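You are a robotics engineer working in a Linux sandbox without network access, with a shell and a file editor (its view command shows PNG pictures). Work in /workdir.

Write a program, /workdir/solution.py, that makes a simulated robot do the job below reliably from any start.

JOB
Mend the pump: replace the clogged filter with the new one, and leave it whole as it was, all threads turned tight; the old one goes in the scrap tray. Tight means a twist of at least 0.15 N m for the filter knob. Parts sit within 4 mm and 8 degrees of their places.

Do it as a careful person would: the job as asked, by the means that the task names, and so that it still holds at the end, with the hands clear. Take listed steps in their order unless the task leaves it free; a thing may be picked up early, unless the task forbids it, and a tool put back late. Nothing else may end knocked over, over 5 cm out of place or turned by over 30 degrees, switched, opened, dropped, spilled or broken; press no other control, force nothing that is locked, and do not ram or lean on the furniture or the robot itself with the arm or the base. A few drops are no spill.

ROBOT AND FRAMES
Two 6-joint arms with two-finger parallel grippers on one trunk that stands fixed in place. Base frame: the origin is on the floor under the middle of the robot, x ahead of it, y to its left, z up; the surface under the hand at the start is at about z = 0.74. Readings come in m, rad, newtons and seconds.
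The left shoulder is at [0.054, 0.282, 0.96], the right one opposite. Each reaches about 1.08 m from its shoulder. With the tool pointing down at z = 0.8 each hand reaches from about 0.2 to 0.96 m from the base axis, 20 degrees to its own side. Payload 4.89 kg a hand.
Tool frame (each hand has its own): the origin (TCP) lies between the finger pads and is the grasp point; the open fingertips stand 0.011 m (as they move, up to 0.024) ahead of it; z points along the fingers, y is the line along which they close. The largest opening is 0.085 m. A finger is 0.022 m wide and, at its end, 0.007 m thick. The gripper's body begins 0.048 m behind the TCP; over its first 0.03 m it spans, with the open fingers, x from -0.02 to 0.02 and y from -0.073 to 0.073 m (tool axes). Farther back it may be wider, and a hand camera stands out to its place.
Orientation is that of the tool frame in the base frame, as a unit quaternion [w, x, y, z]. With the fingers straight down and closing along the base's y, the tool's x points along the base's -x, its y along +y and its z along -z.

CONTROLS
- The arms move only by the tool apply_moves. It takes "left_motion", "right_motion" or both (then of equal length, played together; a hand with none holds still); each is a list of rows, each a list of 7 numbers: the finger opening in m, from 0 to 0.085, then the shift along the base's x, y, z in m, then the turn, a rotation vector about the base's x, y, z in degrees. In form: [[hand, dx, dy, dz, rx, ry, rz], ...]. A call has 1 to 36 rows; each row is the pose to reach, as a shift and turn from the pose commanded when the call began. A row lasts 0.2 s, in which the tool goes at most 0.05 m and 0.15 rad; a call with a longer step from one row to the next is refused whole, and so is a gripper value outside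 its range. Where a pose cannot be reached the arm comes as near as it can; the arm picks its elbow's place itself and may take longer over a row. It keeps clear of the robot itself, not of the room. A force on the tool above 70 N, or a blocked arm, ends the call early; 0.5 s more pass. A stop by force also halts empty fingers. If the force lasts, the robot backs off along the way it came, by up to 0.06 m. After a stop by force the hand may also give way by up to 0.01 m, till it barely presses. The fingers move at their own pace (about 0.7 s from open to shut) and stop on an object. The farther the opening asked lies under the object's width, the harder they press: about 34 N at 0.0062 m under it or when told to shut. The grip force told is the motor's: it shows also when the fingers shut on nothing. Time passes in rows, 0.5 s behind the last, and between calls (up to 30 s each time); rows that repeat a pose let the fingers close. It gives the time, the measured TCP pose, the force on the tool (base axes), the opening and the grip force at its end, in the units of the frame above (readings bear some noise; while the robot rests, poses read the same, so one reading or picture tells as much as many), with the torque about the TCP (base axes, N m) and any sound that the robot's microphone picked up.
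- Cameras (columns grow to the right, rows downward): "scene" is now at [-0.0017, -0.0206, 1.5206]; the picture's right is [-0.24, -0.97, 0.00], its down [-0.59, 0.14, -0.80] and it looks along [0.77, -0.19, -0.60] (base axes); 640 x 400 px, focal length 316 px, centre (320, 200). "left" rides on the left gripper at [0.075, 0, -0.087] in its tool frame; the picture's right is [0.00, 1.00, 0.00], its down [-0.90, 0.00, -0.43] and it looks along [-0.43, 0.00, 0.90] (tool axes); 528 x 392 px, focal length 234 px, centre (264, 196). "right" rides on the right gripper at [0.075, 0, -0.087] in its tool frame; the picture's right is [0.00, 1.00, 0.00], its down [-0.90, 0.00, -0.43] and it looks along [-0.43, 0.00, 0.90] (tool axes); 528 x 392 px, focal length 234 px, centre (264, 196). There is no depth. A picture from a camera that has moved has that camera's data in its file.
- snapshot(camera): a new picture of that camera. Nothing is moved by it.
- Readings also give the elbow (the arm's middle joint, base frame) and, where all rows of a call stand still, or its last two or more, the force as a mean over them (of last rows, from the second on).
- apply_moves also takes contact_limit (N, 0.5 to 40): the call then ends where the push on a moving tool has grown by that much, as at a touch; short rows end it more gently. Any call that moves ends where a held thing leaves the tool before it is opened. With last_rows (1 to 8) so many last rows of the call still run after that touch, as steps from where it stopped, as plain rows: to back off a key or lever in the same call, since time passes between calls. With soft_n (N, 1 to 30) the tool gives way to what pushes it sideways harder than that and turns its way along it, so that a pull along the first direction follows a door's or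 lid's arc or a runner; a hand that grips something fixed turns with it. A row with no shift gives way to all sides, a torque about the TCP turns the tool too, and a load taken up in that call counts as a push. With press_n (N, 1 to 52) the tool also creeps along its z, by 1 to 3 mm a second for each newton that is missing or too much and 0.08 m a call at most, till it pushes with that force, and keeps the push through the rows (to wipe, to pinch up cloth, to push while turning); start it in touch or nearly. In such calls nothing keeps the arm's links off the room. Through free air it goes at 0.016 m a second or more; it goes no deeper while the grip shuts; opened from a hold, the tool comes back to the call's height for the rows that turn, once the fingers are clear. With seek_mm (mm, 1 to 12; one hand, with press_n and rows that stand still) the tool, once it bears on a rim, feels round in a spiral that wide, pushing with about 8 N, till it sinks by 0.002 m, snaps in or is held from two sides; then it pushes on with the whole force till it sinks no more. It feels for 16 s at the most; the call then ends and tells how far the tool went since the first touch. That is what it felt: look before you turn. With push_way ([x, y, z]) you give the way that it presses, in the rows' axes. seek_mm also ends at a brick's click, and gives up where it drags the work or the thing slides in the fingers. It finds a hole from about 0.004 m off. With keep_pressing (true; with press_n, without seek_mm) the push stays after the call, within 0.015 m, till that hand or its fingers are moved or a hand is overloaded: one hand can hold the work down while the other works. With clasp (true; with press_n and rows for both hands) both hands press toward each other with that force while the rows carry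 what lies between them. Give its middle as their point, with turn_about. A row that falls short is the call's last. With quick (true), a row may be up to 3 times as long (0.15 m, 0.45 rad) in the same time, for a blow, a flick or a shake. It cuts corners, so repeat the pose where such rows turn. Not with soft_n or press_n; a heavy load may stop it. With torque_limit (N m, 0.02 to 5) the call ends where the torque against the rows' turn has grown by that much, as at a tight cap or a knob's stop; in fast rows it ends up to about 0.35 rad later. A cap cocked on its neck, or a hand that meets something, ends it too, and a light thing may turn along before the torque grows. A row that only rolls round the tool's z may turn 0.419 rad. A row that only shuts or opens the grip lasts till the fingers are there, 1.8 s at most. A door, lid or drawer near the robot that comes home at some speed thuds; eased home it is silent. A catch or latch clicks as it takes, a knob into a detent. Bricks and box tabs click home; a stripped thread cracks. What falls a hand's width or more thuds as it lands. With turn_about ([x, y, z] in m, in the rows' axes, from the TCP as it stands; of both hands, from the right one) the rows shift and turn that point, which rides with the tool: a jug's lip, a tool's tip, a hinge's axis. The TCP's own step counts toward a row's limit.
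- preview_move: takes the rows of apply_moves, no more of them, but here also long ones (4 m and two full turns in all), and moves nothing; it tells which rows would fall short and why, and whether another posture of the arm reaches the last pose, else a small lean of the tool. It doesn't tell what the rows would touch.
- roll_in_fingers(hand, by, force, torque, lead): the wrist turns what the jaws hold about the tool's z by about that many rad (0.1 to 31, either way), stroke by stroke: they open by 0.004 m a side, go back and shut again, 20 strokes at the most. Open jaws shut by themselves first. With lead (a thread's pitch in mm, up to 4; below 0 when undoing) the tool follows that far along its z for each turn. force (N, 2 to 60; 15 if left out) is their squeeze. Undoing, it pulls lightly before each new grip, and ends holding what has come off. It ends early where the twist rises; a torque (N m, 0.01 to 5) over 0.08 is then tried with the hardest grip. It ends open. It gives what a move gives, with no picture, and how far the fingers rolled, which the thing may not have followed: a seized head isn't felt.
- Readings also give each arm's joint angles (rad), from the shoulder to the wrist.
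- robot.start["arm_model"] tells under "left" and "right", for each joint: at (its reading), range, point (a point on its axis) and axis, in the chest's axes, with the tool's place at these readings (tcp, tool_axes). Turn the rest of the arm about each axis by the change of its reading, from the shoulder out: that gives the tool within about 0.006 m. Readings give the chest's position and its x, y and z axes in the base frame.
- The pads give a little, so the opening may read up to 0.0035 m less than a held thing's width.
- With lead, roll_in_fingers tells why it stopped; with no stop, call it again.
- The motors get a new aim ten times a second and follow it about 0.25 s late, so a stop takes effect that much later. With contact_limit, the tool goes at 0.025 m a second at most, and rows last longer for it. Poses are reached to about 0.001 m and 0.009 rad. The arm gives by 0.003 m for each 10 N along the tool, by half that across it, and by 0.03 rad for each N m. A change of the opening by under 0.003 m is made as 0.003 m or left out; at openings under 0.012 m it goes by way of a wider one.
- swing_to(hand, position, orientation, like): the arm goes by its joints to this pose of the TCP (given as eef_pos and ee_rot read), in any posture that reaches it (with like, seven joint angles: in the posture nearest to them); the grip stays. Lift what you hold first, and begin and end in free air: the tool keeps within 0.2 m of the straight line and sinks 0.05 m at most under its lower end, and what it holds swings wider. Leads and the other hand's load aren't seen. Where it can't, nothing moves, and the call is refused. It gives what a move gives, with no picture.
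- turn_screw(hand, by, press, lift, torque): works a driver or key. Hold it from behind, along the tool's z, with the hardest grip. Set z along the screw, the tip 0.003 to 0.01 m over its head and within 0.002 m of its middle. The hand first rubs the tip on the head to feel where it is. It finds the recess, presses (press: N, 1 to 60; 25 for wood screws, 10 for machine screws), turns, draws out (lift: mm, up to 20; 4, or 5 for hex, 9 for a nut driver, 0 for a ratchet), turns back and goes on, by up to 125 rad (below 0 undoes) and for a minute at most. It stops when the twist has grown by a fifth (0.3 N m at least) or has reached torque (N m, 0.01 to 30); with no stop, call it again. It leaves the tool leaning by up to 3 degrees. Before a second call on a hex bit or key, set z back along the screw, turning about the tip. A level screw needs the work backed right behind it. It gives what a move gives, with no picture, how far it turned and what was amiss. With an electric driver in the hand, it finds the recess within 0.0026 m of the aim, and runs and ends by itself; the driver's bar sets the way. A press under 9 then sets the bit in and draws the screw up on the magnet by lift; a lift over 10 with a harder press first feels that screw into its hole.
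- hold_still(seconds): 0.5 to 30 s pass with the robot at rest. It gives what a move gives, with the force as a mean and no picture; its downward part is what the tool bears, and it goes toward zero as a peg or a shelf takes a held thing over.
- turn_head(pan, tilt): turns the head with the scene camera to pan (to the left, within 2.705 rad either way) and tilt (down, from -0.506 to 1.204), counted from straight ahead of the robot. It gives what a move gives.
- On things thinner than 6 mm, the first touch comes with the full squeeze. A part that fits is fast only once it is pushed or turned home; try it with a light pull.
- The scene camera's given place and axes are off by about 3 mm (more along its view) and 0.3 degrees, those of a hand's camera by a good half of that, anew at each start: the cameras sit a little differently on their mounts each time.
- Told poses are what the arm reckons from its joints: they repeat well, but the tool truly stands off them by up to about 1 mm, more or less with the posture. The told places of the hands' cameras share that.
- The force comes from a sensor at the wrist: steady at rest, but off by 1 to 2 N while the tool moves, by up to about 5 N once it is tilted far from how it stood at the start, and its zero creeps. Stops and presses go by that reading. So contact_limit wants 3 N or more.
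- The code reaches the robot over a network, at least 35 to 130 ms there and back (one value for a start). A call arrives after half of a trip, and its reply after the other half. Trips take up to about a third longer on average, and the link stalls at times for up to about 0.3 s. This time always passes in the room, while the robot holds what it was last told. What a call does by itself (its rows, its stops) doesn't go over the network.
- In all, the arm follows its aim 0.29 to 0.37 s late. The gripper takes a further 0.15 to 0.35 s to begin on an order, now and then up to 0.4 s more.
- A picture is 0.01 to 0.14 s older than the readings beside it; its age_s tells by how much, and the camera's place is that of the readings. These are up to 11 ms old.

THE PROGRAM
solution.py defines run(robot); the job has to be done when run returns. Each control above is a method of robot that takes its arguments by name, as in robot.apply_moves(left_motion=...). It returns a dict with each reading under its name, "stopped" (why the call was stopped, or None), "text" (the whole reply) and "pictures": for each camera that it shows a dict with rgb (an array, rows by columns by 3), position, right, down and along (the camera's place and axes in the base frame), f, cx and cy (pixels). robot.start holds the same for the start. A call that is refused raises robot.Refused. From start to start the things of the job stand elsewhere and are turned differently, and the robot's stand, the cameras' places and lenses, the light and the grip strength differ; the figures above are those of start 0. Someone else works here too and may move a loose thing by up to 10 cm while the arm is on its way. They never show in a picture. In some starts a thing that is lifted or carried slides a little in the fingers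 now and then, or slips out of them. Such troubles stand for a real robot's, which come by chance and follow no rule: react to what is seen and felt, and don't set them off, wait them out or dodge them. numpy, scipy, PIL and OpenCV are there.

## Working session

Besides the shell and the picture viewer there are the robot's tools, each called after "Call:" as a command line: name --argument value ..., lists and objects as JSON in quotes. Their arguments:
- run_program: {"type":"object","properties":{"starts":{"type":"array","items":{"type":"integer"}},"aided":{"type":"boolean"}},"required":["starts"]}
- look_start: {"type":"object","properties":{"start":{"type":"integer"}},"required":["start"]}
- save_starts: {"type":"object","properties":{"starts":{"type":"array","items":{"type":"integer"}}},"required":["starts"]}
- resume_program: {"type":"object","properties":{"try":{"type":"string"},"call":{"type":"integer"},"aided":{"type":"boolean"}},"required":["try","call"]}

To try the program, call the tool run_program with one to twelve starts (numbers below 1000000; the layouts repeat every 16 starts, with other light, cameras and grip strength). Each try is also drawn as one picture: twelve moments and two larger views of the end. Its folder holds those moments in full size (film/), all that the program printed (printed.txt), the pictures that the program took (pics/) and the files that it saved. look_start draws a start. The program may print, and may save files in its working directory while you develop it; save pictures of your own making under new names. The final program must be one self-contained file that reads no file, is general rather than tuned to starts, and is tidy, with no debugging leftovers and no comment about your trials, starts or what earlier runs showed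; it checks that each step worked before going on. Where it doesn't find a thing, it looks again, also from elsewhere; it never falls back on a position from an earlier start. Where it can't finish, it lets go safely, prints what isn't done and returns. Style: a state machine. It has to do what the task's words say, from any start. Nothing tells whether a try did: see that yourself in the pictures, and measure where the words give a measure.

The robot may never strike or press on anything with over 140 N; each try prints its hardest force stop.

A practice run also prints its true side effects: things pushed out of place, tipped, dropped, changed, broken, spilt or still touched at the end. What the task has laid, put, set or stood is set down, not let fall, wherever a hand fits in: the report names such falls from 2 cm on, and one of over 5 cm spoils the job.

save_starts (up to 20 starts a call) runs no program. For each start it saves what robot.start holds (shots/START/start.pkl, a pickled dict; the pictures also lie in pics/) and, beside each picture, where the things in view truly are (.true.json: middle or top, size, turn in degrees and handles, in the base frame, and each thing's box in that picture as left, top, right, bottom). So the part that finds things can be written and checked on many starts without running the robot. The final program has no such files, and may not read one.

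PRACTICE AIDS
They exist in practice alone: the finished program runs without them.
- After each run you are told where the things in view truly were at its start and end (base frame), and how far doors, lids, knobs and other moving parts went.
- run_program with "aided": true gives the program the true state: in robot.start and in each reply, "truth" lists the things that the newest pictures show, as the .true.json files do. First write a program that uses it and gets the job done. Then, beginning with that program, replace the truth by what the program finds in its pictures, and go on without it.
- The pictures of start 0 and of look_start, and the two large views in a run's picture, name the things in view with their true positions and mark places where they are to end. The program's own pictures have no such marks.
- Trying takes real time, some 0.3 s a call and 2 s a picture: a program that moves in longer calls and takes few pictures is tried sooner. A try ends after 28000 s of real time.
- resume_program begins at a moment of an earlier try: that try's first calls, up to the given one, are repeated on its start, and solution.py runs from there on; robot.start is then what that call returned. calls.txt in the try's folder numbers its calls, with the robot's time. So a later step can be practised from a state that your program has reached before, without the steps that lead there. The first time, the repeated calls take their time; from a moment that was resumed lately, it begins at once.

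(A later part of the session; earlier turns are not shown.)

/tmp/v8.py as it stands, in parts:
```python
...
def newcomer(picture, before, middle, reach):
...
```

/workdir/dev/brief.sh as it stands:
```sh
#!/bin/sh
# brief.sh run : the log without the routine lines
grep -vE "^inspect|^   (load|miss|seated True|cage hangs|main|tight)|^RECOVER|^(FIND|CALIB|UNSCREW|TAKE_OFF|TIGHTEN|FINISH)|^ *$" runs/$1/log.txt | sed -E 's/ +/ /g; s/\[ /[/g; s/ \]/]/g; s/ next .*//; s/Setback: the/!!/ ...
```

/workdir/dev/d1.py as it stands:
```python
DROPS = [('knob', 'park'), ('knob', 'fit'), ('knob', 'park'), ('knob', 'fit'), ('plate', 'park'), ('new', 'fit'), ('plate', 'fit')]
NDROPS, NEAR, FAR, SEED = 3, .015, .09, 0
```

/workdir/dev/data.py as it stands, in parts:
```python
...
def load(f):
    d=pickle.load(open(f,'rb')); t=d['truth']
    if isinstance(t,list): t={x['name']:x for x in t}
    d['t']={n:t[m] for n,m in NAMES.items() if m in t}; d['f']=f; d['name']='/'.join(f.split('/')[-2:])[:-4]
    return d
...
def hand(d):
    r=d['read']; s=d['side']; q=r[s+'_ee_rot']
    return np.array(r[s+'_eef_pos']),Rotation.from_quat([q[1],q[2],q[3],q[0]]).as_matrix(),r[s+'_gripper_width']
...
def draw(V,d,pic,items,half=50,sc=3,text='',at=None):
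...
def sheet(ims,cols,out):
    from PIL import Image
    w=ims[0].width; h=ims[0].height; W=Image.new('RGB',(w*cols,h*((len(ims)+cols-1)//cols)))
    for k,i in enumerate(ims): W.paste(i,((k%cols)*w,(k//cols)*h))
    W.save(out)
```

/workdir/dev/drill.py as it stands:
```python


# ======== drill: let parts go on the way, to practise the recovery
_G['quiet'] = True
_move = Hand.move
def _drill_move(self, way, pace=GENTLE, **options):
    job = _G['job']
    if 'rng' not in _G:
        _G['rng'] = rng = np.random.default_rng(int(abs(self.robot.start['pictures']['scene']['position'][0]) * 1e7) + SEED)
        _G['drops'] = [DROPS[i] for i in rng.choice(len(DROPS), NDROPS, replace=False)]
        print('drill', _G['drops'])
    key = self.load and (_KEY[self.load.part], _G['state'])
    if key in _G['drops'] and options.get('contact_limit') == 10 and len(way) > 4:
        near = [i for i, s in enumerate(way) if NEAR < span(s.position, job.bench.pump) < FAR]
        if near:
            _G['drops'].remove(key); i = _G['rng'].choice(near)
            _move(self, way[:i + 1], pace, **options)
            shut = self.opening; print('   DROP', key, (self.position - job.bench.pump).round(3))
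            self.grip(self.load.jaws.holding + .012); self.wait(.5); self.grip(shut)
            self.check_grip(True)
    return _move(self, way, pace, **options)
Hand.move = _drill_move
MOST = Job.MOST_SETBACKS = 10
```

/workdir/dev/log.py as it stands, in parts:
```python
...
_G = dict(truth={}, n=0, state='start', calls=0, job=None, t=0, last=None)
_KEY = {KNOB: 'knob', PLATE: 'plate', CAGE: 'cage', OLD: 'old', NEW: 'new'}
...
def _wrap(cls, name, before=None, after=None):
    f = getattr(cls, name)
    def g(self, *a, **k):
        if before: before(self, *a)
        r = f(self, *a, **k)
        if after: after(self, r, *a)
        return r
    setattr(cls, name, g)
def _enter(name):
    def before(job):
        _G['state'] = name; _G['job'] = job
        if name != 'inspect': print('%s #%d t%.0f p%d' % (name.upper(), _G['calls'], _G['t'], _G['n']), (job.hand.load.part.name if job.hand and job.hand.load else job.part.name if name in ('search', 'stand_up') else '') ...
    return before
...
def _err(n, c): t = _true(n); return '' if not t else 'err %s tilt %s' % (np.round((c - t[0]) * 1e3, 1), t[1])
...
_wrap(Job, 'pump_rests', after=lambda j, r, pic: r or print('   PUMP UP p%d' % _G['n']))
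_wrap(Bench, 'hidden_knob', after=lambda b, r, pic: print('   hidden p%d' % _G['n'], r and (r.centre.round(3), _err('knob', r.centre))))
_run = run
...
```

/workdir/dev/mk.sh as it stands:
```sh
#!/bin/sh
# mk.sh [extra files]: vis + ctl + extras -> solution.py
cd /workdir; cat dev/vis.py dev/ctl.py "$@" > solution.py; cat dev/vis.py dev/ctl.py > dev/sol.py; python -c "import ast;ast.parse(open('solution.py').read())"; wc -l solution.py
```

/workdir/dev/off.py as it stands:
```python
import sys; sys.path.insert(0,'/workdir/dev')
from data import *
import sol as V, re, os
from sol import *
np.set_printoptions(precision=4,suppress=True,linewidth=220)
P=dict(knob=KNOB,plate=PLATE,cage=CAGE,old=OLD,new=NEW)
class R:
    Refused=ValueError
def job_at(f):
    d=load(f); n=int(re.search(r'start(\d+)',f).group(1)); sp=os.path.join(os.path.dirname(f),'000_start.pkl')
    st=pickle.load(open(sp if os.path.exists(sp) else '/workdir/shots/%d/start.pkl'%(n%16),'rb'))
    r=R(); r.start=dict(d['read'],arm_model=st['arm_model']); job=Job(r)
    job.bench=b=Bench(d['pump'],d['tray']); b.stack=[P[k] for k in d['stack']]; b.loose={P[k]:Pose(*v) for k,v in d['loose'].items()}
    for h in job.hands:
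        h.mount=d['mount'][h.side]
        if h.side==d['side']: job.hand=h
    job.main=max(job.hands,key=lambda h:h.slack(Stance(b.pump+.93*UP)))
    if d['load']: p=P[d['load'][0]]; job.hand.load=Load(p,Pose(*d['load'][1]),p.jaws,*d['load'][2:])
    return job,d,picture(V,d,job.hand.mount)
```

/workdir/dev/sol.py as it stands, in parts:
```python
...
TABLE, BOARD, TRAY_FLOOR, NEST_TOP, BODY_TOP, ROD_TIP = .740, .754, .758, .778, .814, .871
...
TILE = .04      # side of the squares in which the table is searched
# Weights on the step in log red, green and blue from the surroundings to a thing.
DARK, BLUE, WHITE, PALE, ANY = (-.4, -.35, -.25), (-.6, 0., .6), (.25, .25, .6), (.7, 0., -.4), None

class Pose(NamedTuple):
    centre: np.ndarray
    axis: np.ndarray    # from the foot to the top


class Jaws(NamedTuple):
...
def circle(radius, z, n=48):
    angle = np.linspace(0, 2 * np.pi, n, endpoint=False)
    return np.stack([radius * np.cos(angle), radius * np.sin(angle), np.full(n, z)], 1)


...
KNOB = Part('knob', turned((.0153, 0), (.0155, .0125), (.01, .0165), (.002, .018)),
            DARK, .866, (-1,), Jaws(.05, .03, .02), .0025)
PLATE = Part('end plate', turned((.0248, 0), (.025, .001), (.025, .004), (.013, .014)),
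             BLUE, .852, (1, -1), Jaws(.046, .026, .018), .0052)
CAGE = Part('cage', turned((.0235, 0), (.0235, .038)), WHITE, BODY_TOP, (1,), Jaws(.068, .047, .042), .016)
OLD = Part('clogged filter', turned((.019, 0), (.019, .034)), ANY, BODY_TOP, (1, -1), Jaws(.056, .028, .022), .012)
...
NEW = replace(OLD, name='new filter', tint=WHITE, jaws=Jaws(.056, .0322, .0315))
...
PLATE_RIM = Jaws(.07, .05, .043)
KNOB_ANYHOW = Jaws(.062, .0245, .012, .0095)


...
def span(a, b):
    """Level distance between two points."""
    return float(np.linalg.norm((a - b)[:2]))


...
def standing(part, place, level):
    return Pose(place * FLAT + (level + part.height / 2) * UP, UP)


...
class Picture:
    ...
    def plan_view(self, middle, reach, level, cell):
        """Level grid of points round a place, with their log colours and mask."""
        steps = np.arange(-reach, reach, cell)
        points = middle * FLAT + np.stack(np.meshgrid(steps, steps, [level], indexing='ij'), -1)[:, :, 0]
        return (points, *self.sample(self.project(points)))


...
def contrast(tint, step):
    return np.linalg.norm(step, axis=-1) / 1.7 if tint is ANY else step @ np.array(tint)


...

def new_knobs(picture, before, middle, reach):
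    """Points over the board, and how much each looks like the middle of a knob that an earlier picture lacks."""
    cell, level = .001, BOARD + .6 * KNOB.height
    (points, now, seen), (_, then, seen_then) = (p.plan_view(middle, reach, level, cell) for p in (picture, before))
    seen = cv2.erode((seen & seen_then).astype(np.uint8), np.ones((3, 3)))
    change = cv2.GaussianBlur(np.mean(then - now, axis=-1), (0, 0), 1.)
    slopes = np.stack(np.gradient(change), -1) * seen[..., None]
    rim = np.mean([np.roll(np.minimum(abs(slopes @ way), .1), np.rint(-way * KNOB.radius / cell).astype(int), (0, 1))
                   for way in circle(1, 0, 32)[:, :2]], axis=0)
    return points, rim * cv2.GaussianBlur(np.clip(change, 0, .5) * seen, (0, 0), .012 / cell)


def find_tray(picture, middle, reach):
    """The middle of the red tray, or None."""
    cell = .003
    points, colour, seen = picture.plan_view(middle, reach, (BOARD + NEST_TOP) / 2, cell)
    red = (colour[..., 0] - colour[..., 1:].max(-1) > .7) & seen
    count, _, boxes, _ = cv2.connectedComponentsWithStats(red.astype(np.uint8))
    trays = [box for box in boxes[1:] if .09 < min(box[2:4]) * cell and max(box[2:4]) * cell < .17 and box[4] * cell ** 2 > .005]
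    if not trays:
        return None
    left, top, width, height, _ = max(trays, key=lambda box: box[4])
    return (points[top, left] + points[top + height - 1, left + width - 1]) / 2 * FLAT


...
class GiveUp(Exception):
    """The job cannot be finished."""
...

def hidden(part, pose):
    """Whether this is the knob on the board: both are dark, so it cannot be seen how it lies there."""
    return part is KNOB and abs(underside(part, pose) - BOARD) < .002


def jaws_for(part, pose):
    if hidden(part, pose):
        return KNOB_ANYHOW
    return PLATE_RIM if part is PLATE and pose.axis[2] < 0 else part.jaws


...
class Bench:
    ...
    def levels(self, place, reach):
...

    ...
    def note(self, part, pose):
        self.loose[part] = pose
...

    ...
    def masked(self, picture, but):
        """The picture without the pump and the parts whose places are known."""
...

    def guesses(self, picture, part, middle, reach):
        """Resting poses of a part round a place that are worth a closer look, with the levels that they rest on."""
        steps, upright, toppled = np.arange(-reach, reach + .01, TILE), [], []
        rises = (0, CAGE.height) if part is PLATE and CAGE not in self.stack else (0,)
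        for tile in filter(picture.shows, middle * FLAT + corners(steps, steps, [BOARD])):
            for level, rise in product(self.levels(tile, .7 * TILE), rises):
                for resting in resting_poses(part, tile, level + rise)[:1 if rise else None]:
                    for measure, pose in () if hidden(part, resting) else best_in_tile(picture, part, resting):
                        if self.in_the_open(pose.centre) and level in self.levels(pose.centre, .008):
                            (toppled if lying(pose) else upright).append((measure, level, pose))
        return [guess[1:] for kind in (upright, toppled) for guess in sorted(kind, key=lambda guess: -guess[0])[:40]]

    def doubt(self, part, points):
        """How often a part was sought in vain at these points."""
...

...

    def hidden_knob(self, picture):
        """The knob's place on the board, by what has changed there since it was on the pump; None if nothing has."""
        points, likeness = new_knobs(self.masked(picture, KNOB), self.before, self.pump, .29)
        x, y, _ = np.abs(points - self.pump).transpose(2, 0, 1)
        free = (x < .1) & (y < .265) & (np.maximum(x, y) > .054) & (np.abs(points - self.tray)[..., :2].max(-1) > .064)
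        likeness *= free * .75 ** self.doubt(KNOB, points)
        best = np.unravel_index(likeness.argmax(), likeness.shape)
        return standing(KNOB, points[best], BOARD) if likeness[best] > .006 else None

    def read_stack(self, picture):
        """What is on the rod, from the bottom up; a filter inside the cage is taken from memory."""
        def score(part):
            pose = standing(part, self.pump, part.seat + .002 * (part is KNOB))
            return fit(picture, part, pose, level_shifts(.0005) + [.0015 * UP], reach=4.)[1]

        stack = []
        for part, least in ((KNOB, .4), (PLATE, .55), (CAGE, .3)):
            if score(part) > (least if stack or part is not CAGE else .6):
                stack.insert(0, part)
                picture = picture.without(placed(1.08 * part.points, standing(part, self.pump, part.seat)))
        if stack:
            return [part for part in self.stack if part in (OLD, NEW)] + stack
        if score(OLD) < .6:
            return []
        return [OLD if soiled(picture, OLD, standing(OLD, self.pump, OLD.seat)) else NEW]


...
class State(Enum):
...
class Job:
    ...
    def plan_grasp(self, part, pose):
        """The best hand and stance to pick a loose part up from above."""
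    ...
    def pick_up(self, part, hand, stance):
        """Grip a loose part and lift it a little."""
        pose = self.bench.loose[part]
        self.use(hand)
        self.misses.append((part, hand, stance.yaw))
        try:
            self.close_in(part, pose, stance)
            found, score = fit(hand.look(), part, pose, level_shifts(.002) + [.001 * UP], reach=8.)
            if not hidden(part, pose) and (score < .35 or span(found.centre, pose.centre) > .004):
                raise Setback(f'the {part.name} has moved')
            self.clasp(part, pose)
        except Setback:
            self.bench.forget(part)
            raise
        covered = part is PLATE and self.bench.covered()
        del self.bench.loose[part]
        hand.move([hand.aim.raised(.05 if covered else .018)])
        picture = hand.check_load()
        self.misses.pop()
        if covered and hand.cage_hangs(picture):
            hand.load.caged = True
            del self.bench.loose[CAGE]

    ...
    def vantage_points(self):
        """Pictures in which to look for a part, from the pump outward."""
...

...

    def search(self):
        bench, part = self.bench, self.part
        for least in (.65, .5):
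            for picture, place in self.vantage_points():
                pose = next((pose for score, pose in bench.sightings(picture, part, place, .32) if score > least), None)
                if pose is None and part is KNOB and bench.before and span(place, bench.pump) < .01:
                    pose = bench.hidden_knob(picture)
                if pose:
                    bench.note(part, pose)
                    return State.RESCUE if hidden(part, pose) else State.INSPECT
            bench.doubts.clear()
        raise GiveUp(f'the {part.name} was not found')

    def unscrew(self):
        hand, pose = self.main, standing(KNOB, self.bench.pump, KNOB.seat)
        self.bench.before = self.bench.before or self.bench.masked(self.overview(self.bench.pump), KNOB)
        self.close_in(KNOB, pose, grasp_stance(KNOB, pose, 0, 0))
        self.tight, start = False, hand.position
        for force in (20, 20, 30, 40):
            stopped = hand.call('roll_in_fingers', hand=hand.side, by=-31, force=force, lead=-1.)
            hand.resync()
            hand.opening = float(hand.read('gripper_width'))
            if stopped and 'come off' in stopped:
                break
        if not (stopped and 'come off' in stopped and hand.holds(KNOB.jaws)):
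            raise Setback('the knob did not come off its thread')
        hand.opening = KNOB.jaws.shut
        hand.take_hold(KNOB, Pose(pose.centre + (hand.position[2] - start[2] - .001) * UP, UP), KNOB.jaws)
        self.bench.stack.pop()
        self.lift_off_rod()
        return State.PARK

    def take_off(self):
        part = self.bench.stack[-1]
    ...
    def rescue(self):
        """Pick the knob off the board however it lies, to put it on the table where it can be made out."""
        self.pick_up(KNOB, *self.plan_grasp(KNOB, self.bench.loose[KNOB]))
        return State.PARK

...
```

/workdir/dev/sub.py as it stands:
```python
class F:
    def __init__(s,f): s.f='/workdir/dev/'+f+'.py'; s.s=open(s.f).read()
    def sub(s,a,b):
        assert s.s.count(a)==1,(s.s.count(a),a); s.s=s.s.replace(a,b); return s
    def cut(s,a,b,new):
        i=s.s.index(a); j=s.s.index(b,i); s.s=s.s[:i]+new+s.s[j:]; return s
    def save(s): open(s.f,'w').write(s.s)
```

```bash
cd /workdir && for r in runs/021_* runs/022_*; do f=$r/log.txt; [ -f $f ] || f=$r/printed.txt; echo "$r slips $(grep -c slipped $f) drops $(grep -c DROP $f) SLID $(grep -c SLID $f)"; grep -B1 -E "SLID" $f | cut -c1-100 | head -8; done; cat > /tmp/v10.py <<'E'
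import sys; sys.path.insert(0,'/workdir/dev')
from off import *
import glob
ims=[]
for r,n in [(35,41),(35,53),(37,56),(37,57),(37,60)]:
    job,d,pic=job_at(glob.glob('/workdir/runs/022_start%d/%03d_*.pkl'%(r,n))[0]); ims.append(draw(V,d,pic,[],60,2.2,at=np.array(d['t']['plate']['centre'])))
sheet(ims,6,'/tmp/a.png')
E
python /tmp/v10.py
```

```text
runs/021_start32 slips 3 drops 3 SLID 1
FIT #136 t392 p43 new filter
   load p44 shift 6.4 SLID  err [-0.2  0.2  5.2] tilt 0
runs/021_start33 slips 2 drops 2 SLID 1
   hold old right yaw -86 tilt -12 0.0264 16.7 [  0.2696   0.1343 -18.3677] err [0.2 1.5 1. ] tilt 9
   load p36 shift 3.8 SLID  err [0.1 2.4 0.9] tilt 90
runs/021_start34 slips 2 drops 2 SLID 0
runs/021_start35 slips 3 drops 3 SLID 4
   seated False 33.4
   load p59 shift 1.0 SLID unclear err [144.2 -49.1 119.8] tilt 180
   load p60 shift 0.8 SLID  err [143.9 -49.2 155.1] tilt 180
--
   hold cage left yaw 30 tilt 35 0.0455 17.8 [ -0.1174   1.1697 -11.2843] err [-8.5 37.5  4.5] tilt 
   load p77 shift 3.6 SLID  err [-8.4 37.6 22.8] tilt 180
--
   hold cage left yaw 30 tilt 35 0.0458 17.7 [ -0.4301   1.3622 -11.2909] err [-7.2 34.2  4.5] tilt 
runs/021_start36 slips 2 drops 2 SLID 0
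runs/021_start37 slips 3 drops 3 SLID 0
runs/022_start34 slips 2 drops 2 SLID 0
runs/022_start35 slips 1 drops 1 SLID 0
runs/022_start37 slips 3 drops 2 SLID 3
   seated True -2.5
   load p35 shift 4.3 SLID  err [-0.8  0.3 -2.4] tilt 3
   load p36 shift 4.3 SLID  err [-0.6  0.3 -1.6] tilt 3
   load p37 shift 4.3 SLID  err [-1.1  0.3 -2.1] tilt 3
runs/022_start38 slips 3 drops 3 SLID 2
   hold knob left yaw 0 tilt 12 0.0296 24.4 [ -0.55    -0.     -19.4058] err [ 5.4  0.  -0. ] tilt 0
   load p17 shift 6.1 SLID unclear err [ 6.2  0.2 -0.1] tilt 0
--
   hold knob left yaw 0 tilt 12 0.0296 25.1 [ -1.1136  -0.     -19.785 ] err [6.4 0.8 0. ] tilt 0
   load p22 shift 6.0 SLID unclear err [ 7.   1.  -0.2] tilt 0
runs/022_start39 slips 3 drops 3 SLID 2
   hold knob left yaw 0 tilt 12 0.0296 33.8 [ -0.6223   0.     -18.8855] err [6.7 0.6 0. ] tilt 0
   load p17 shift 5.7 SLID unclear err [ 7.6 -0.4 -0.2] tilt 0
--
   hold knob left yaw 0 tilt 12 0.0296 33.6 [ -0.882   -0.     -19.4445] err [ 8.4 -0.   0. ] tilt 0
   load p22 shift 2.3 SLID unclear err [ 8.5 -0.1  0.3] tilt 0
runs/022_start40 slips 1 drops 1 SLID 0
runs/022_start41 slips 3 drops 3 SLID 1
   hold knob right yaw 0 tilt 24 0.0301 37.7 [ -1.6944   0.     -20.0591] err [-1.   0.2  0. ] tilt 
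   load p79 shift 1.6 SLID unclear err [-1.1  0.2  0.3] tilt 0
runs/022_start42 slips 2 drops 2 SLID 0
```

View /tmp/a.png

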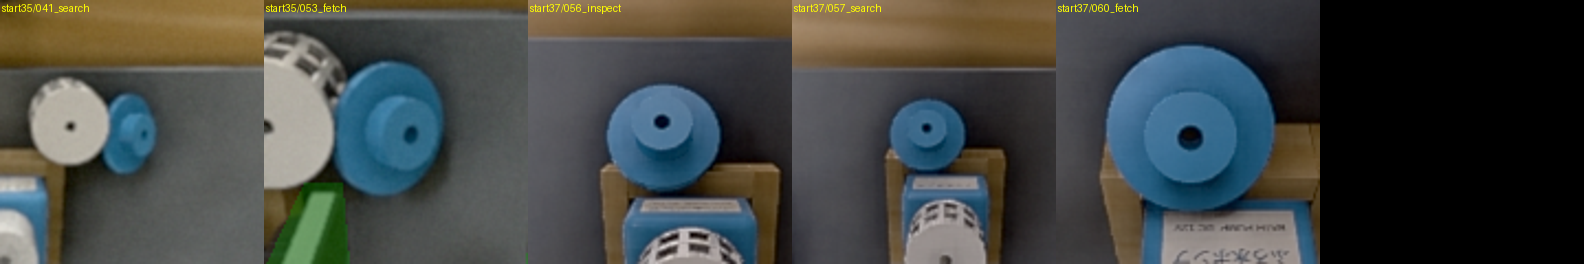

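```bash
cd /workdir && cat > /tmp/ed.py <<'E'
import sys; sys.path.insert(0,'/workdir/dev')
from sub import F
F('vis').sub('''KNOB_ANYHOW = Jaws(.062, .0245, .012, .0095)
''','''# For taking a part without knowing how it lies.
ANYHOW = {KNOB: Jaws(.062, .0245, .012, .0095), PLATE: Jaws(.078, .034, .012, .019), CAGE: Jaws(.085, .052, .041, .009),
          OLD: Jaws(.075, .032, .022, .008), NEW: Jaws(.075, .032, .022, .008)}
''').sub('''    axis: np.ndarray    # from the foot to the top
''','''    axis: np.ndarray    # from the foot to the top
    vague: bool = False     # only the place is known
''').sub('''DARK, BLUE, WHITE, PALE, ANY = (-.4, -.35, -.25), (-.6, 0., .6), (.25, .25, .6), (.7, 0., -.4), None''','''DARK, BLUE, BROWN, WHITE, PALE, ANY = (-.4, -.35, -.25), (-.6, 0., .6), (.6, 0., -.6), (.25, .25, .6), (.7, 0., -.4), None''').cut('def new_knobs','def find_tray','''def newcomers(picture, before, part, middle, reach):
    """Points over the board, and how much each looks like the middle of a part that an earlier picture lacks."""
    cell, level = .001, BOARD + .7 * part.radius
    (points, now, seen), (_, then, seen_then) = (p.plan_view(middle, reach, level, cell) for p in (picture, before))
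    seen = cv2.erode((seen & seen_then).astype(np.uint8), np.ones((3, 3)))
    change = cv2.GaussianBlur(contrast(part.tint or BROWN, now - then), (0, 0), 1.)
    likeness = cv2.GaussianBlur(np.clip(change, 0, .5) * seen, (0, 0), .75 * part.radius / cell)
    if part is KNOB:    # only its sharp rim tells it from its shadow
        slopes = np.stack(np.gradient(change), -1) * seen[..., None]
        likeness *= np.mean([np.roll(np.minimum(20 * abs(slopes @ way), 2), np.rint(-way * part.radius / cell).astype(int), (0, 1))
                             for way in circle(1, 0, 32)[:, :2]], axis=0)
    return points, likeness


''').save()
F('ctl').cut('def hidden(part','    return PLATE_RIM','''def jaws_for(part, pose):
    if pose.vague:
        return ANYHOW[part]
''').sub('''            for level, rise in product(self.levels(tile, .7 * TILE), rises):
''','''            for level, rise in product(self.levels(tile, .7 * TILE) - unreadable, rises):
''').sub('''in () if hidden(part, resting) else best_in_tile''','in best_in_tile').sub('''        for tile in filter(''','''        unreadable = {BOARD} if part is KNOB else set()     # dark on dark
        for tile in filter(''').cut('    def hidden_knob','    def read_stack','''    def newcomer(self, picture, part):
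        """The vague pose of a part on the board, by what has changed there since the start; None if nothing has."""
        points, likeness = newcomers(self.masked(picture, part), self.before, part, self.pump, .29)
        x, y, _ = np.abs(points - self.pump).transpose(2, 0, 1)
        free = (x < .1) & (y < .265) & (np.maximum(x, y) > .054) & (np.abs(points - self.tray)[..., :2].max(-1) > .064)
        likeness *= free * .75 ** self.doubt(part, points)
        best = np.unravel_index(likeness.argmax(), likeness.shape)
        return standing(part, points[best], BOARD)._replace(vague=True) if likeness[best] > .12 else None

''').sub('''if pose is None and part is KNOB and bench.before''','if pose is None and bench.before').sub('bench.hidden_knob(picture)','bench.newcomer(picture, part)').sub('State.RESCUE if hidden(part, pose) else','State.RESCUE if pose.vague else').sub('''        """Pick the knob off the board however it lies, to put it on the table where it can be made out."""
        self.pick_up(KNOB, *self.plan_grasp(KNOB, self.bench.loose[KNOB]))''','''        """Pick a part off the board however it lies, to put it on the table where it can be made out."""
        self.pick_up(self.part, *self.plan_grasp(self.part, self.bench.loose[self.part]))''').sub('if not hidden(part, pose) and (score','if not pose.vague and (score').sub('''        return State.PARK

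    def fit(self):''','''        self.hand.load.slid = True
        return State.PARK

    def fit(self):''').save()
F('log').sub("""_wrap(Bench, 'hidden_knob', after=lambda b, r, pic: print('   hidden p%d' % _G['n'], r and (r.centre.round(3), _err('knob', r.centre))))""","""_wrap(Bench, 'newcomer', after=lambda b, r, pic, part: print('   hidden p%d' % _G['n'], r and (r.centre.round(3), _err(_KEY[part], r.centre))))""").sub("'search', 'stand_up'","'search', 'stand_up', 'rescue'").save()
E
python /tmp/ed.py && dev/mk.sh dev/log.py && cat > /tmp/t13.py <<'E'
import sys; sys.path.insert(0,'/workdir/dev')
from off import *
import glob
for r in sorted(glob.glob('/workdir/runs/022_*')):
    j0,d0,p0=job_at(glob.glob(r+'/010_unscrew.pkl')[0]); ref=j0.bench.masked(p0,KNOB); last=None
    for f in sorted(glob.glob(r+'/*_search.pkl'))[1:]:
        job,d,pic=job_at(f); b=job.bench; b.before=ref
        if np.linalg.norm(pic.origin-p0.origin)>.01: continue
        k=[k for k in ('old','new','cage','plate','knob') if k not in d['stack'] and k not in d['loose']][0]
        c=np.array(d['t'][k]['centre'])
        if last is not None and span(last,c)<.001: continue
        last=c; pose=b.newcomer(pic,P[k]); pts,l=newcomers(b.masked(pic,P[k]),ref,P[k],b.pump,.29)
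        plan=None
        if pose:
            b.note(P[k],pose)
            try: h,s=job.plan_grasp(P[k],pose); plan=(h.side,round(s.yaw),s.tilt)
            except Setback: plan='none'
        print(d['name'],k,(c-b.pump).round(3),d['t'][k]['tilt'],pose and (((pose.centre-c)[:2]*1e3).round(0),'%.2f'%l.flat[np.linalg.norm((pts-pose.centre)[...,:2],axis=-1).argmin()]),plan)
E
python /tmp/t13.py
```

```text
1440 solution.py
022_start34/014_search knob [-0.145 -0.055  0.749] 0 None None
022_start34/053_search plate [-0.281  0.111  0.747] 0 None None
022_start35/041_search cage [-0.065  0.041  0.773] 0 (array([-0.,  7.]), '0.35') ('right', -15, 12)
022_start35/043_search plate [-0.056  0.086  0.776] 43 (array([ 1., -1.]), '0.26') ('right', 75, 0)
022_start37/014_search knob [-0.169  0.006  0.749] 180 None None
022_start37/020_search plate [-0.176 -0.034  0.747] 0 None None
022_start37/057_search plate [-0.056 -0.013  0.774] 36 (array([-7.,  3.]), '0.25') ('right', 0, 24)
022_start38/014_search knob [-0.085 -0.001  0.763] 0 (array([5., 7.]), '0.62') ('left', 0, 12)
022_start38/019_search knob [-0.085  0.006  0.763] 0 (array([6., 5.]), '0.66') ('left', 0, 12)
022_start38/028_search plate [-0.069  0.041  0.761] 0 (array([-3., -1.]), '0.30') ('left', -15, 12)
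022_start39/014_search knob [-0.079 -0.001  0.763] 0 (array([7., 4.]), '0.62') ('left', 0, 12)
022_start39/019_search knob [-0.092  0.002  0.763] 0 (array([8., 3.]), '0.61') ('left', 0, 12)
022_start39/060_search plate [-0.24   0.164  0.747] 0 None None
022_start40/018_search cage [-0.166  0.086  0.759] 0 (array([261., -38.]), '0.27') ('left', -15, 12)
022_start40/020_search plate [-0.518 -0.057  0.007] 180 None None
022_start41/018_search plate [-0.159 -0.032  0.756] 23 None None
022_start41/058_search plate [-0.121 -0.055  0.754] 16 (array([21.,  5.]), '0.24') ('right', 0, 0)
022_start41/076_search knob [-0.058  0.     0.763] 0 (array([-1., -0.]), '0.24') ('right', 0, 24)
022_start42/014_search knob [-0.072 -0.     0.763] 0 (array([-1.,  0.]), '0.43') ('right', 0, 12)
022_start42/040_search cage [-0.167  0.063  0.759] 180 (array([266.,  -8.]), '0.21') ('right', 0, 0)
022_start42/042_search plate [0.102 0.36  0.007] 0 None None
```

```bash
cd /workdir && cat > /tmp/ed.py <<'E'
import sys; sys.path.insert(0,'/workdir/dev')
from sub import F
F('ctl').cut('''    def search(self):''','''    def unscrew''','''    def search(self):
        """Look round for a missing part until it is seen clearly; failing that, take the likeliest sighting."""
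        bench, part = self.bench, self.part
        for _ in range(2):
            sightings = [(.45, None)]
            for picture, place in self.vantage_points():
                sightings += bench.sightings(picture, part, place, .32)
                if bench.before and span(place, bench.pump) < .01:
                    sightings += [(.7 if part is KNOB else .6, pose) for pose in bench.newcomers(picture, part)]
                score, pose = max(sightings, key=lambda sighting: sighting[0])
                if score > .65:
                    break
            if pose:
                bench.note(part, pose)
                return State.RESCUE if pose.vague else State.INSPECT
            bench.doubts.clear()
        raise GiveUp(f'the {part.name} was not found')

''').cut('    def newcomer(','    def read_stack','''    def newcomers(self, picture, part):
        """The vague pose, if any, that a part has on the board by what has changed there since the start."""
        points, likeness = novelty(self.masked(picture, part), self.before, part, self.pump, .29)
        x, y, _ = np.abs(points - self.pump).transpose(2, 0, 1)
        free = (x < .1) & (y < .265) & (np.maximum(x, y) > .054) & (np.abs(points - self.tray)[..., :2].max(-1) > .064)
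        likeness *= free * .6 ** self.doubt(part, points)
        best = np.unravel_index(likeness.argmax(), likeness.shape)
        return [standing(part, points[best], BOARD)._replace(vague=True)] if likeness[best] > .12 else []

''').save()
F('vis').sub('def newcomers(','def novelty(').save()
F('log').sub("'newcomer', after=lambda b, r, pic, part: print('   hidden p%d' % _G['n'], r and (r.centre.round(3), _err(_KEY[part], r.centre))))","'newcomers', after=lambda b, r, pic, part: r and print('   hidden p%d' % _G['n'], r[0].centre.round(3), _err(_KEY[part], r[0].centre)))").save()
E
python /tmp/ed.py; dev/mk.sh dev/log.py dev/drill.py dev/d1.py; dev/brief.sh 022_start37 | head -14 | cut -c1-120; dev/brief.sh 022_start41 | grep -A14 "DROP ('plate" | cut -c1-110 | head -36
```

```text
1470 solution.py
drill [('plate', 'fit'), ('plate', 'park'), ('knob', 'fit')]
SEARCH new filter
 sight p8 new 0.90 [0.803 -0.094 0.771] [0. 0. 1.] err [-1.8 0.3 0.] tilt 0
 hold knob right yaw 169 tilt 1 0.0301 39.3 [-0.9729 -0.1018 -17.9902] err [-0.1 0.8 1.2] tilt 1
PARK knob
!! knob slipped out of the fingers
SEARCH knob
 sight p14 knob 0.91 [0.56 -0.023 0.749] [0. 0. -1.] err [-0.9 0.3 0.] tilt 180
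 hold plate right yaw 0 tilt 0 0.026 38.1 [-0.011 -0.0998 -21.3999] err [-1. 0.5 0.] tilt 0
PARK end plate
 DROP ('plate', 'park') [-0.03 0.018 0.946]
!! end plate slipped out of the fingers
SEARCH end plate
 sight p20 plate 0.97 [0.553 -0.063 0.747] [0. 0. 1.] err [-1.1 0.4 0.] tilt 0
 DROP ('plate', 'park') [-0.03 0.018 0.946]
!! end plate slipped out of the fingers
SEARCH end plate
 sight p18 plate 0.54 [0.624 -0.06 0.747] [0. 0. 1.] err [1.7 2.3 -9.] tilt 23
 sight p19 plate 0.78 [0.623 -0.06 0.747] [0. 0. -1.] err [1. 2.1 -9.] tilt 23
 hold cage right yaw 0 tilt 0 0.0467 22.1 [0.3456 -0.1686 -18.1975] err [-0.2 -0.3 0.] tilt 0
PARK cage
 hold old right yaw 0 tilt 0 0.0275 23.3 [-1.138 0.6142 -19.1036] err [-0.9 0.1 -0.] tilt 0
SCRAP clogged filter
FETCH 
 sight p29 new 0.66 [0.82 0.042 0.771] [0. 0. 1.] err [0.6 2.4 0.] tilt 0
 sight p30 new 0.96 [0.819 0.04 0.771] [0. 0. 1.] err [-0.1 -0.2 0.] tilt 0
 hold new left yaw -105 tilt 12 0.0323 3.1 [-2.0671 0.0596 -20.5095] err [0.3 0.5 0.] tilt 0
PARK new filter
FETCH 
--
 DROP ('plate', 'fit') [-0.043 -0.033 0.91]
!! end plate slipped out of the fingers
SEARCH end plate
 sight p58 plate 0.71 [0.662 -0.085 0.747] [0. 0. 1.] err [2.5 -0.3 -7.] tilt 16
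FETCH 
 sight p60 plate 0.72 [0.661 -0.085 0.747] [0. 0. -1.] err [0.5 0.4 -7.] tilt 16
STAND_UP end plate
 hold plate right yaw 0 tilt 0 0.0499 32.8 [-0.0262 -0. -18.8] err [0.5 0.6 -7.] tilt 16
FETCH 
 sight p64 plate 0.98 [0.545 -0.209 0.747] [0. 0. 1.] err [0.6 -0.3 0.] tilt 0
 sight p65 plate 1.08 [0.544 -0.21 0.747] [0. 0. 1.] err [0.2 -0.5 0.] tilt 0
 hold plate right yaw 0 tilt 0 0.0243 29.2 [-1.1434 -0.1491 -21.8978] err [-0.5 -0.5 0.] tilt 0
FIT end plate
FETCH 
 sight p71 knob 0.97 [0.632 -0.03 0.749] [0. 0. 1.] err [0.2 -0.1 0.] tilt 0
```

```bash
cd /workdir && ls dev runs | head -80 && cat dev/mk.sh && cat dev/d1.py && cat dev/drill.py && wc -l dev/vis.py dev/ctl.py
```

```text
dev:
_res.py
aided1.py
aided2.py
at.py
base.py
brief.sh
crop.py
ctl.py
d1.py
data.py
drill.py
e1.py
e2.py
e3.py
e4.py
e5.py
e6.py
e7.py
e8.py
e9.py
ik_test.py
log.py
mk.sh
mont.py
off.py
pk.py
res.py
sol.py
sub.py
vis.py
x1.py
x2.py

runs:
002_start0
003_start0
004_start0
005_start0
006_start0
007_start0
008_start1
008_start11
008_start14
008_start5
009_start14
010_start0
011_start14
012_start10
012_start11
012_start12
012_start13
012_start14
012_start2
012_start3
012_start4
012_start6
012_start7
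012_start8
012_start9
013_start0
013_start9
014_start0
015_start0
016_start0
017_start0
018_start1
018_start14
018_start2
018_start3
018_start5
018_start9
019_start14
019_start20
019_start22
019_start23
019_start24
019_start26
019_start27
019_start28
#!/bin/sh
# mk.sh [extra files]: vis + ctl + extras -> solution.py
cd /workdir; cat dev/vis.py dev/ctl.py "$@" > solution.py; cat dev/vis.py dev/ctl.py > dev/sol.py; python -c "import ast;ast.parse(open('solution.py').read())"; wc -l solution.py
DROPS = [('knob', 'park'), ('knob', 'fit'), ('knob', 'park'), ('knob', 'fit'), ('plate', 'park'), ('new', 'fit'), ('plate', 'fit')]
NDROPS, NEAR, FAR, SEED = 3, .015, .09, 0


# ======== drill: let parts go on the way, to practise the recovery
_G['quiet'] = True
_move = Hand.move
def _drill_move(self, way, pace=GENTLE, **options):
    job = _G['job']
    if 'rng' not in _G:
        _G['rng'] = rng = np.random.default_rng(int(abs(self.robot.start['pictures']['scene']['position'][0]) * 1e7) + SEED)
        _G['drops'] = [DROPS[i] for i in rng.choice(len(DROPS), NDROPS, replace=False)]
        print('drill', _G['drops'])
    key = self.load and (_KEY[self.load.part], _G['state'])
    if key in _G['drops'] and options.get('contact_limit') == 10 and len(way) > 4:
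        near = [i for i, s in enumerate(way) if NEAR < span(s.position, job.bench.pump) < FAR]
        if near:
            _G['drops'].remove(key); i = _G['rng'].choice(near)
            _move(self, way[:i + 1], pace, **options)
            shut = self.opening; print('   DROP', key, (self.position - job.bench.pump).round(3))
            self.grip(self.load.jaws.holding + .012); self.wait(.5); self.grip(shut)
            self.check_grip(True)
    return _move(self, way, pace, **options)
Hand.move = _drill_move
MOST = Job.MOST_SETBACKS = 10
  397 dev/vis.py
  974 dev/ctl.py
 1371 total
```

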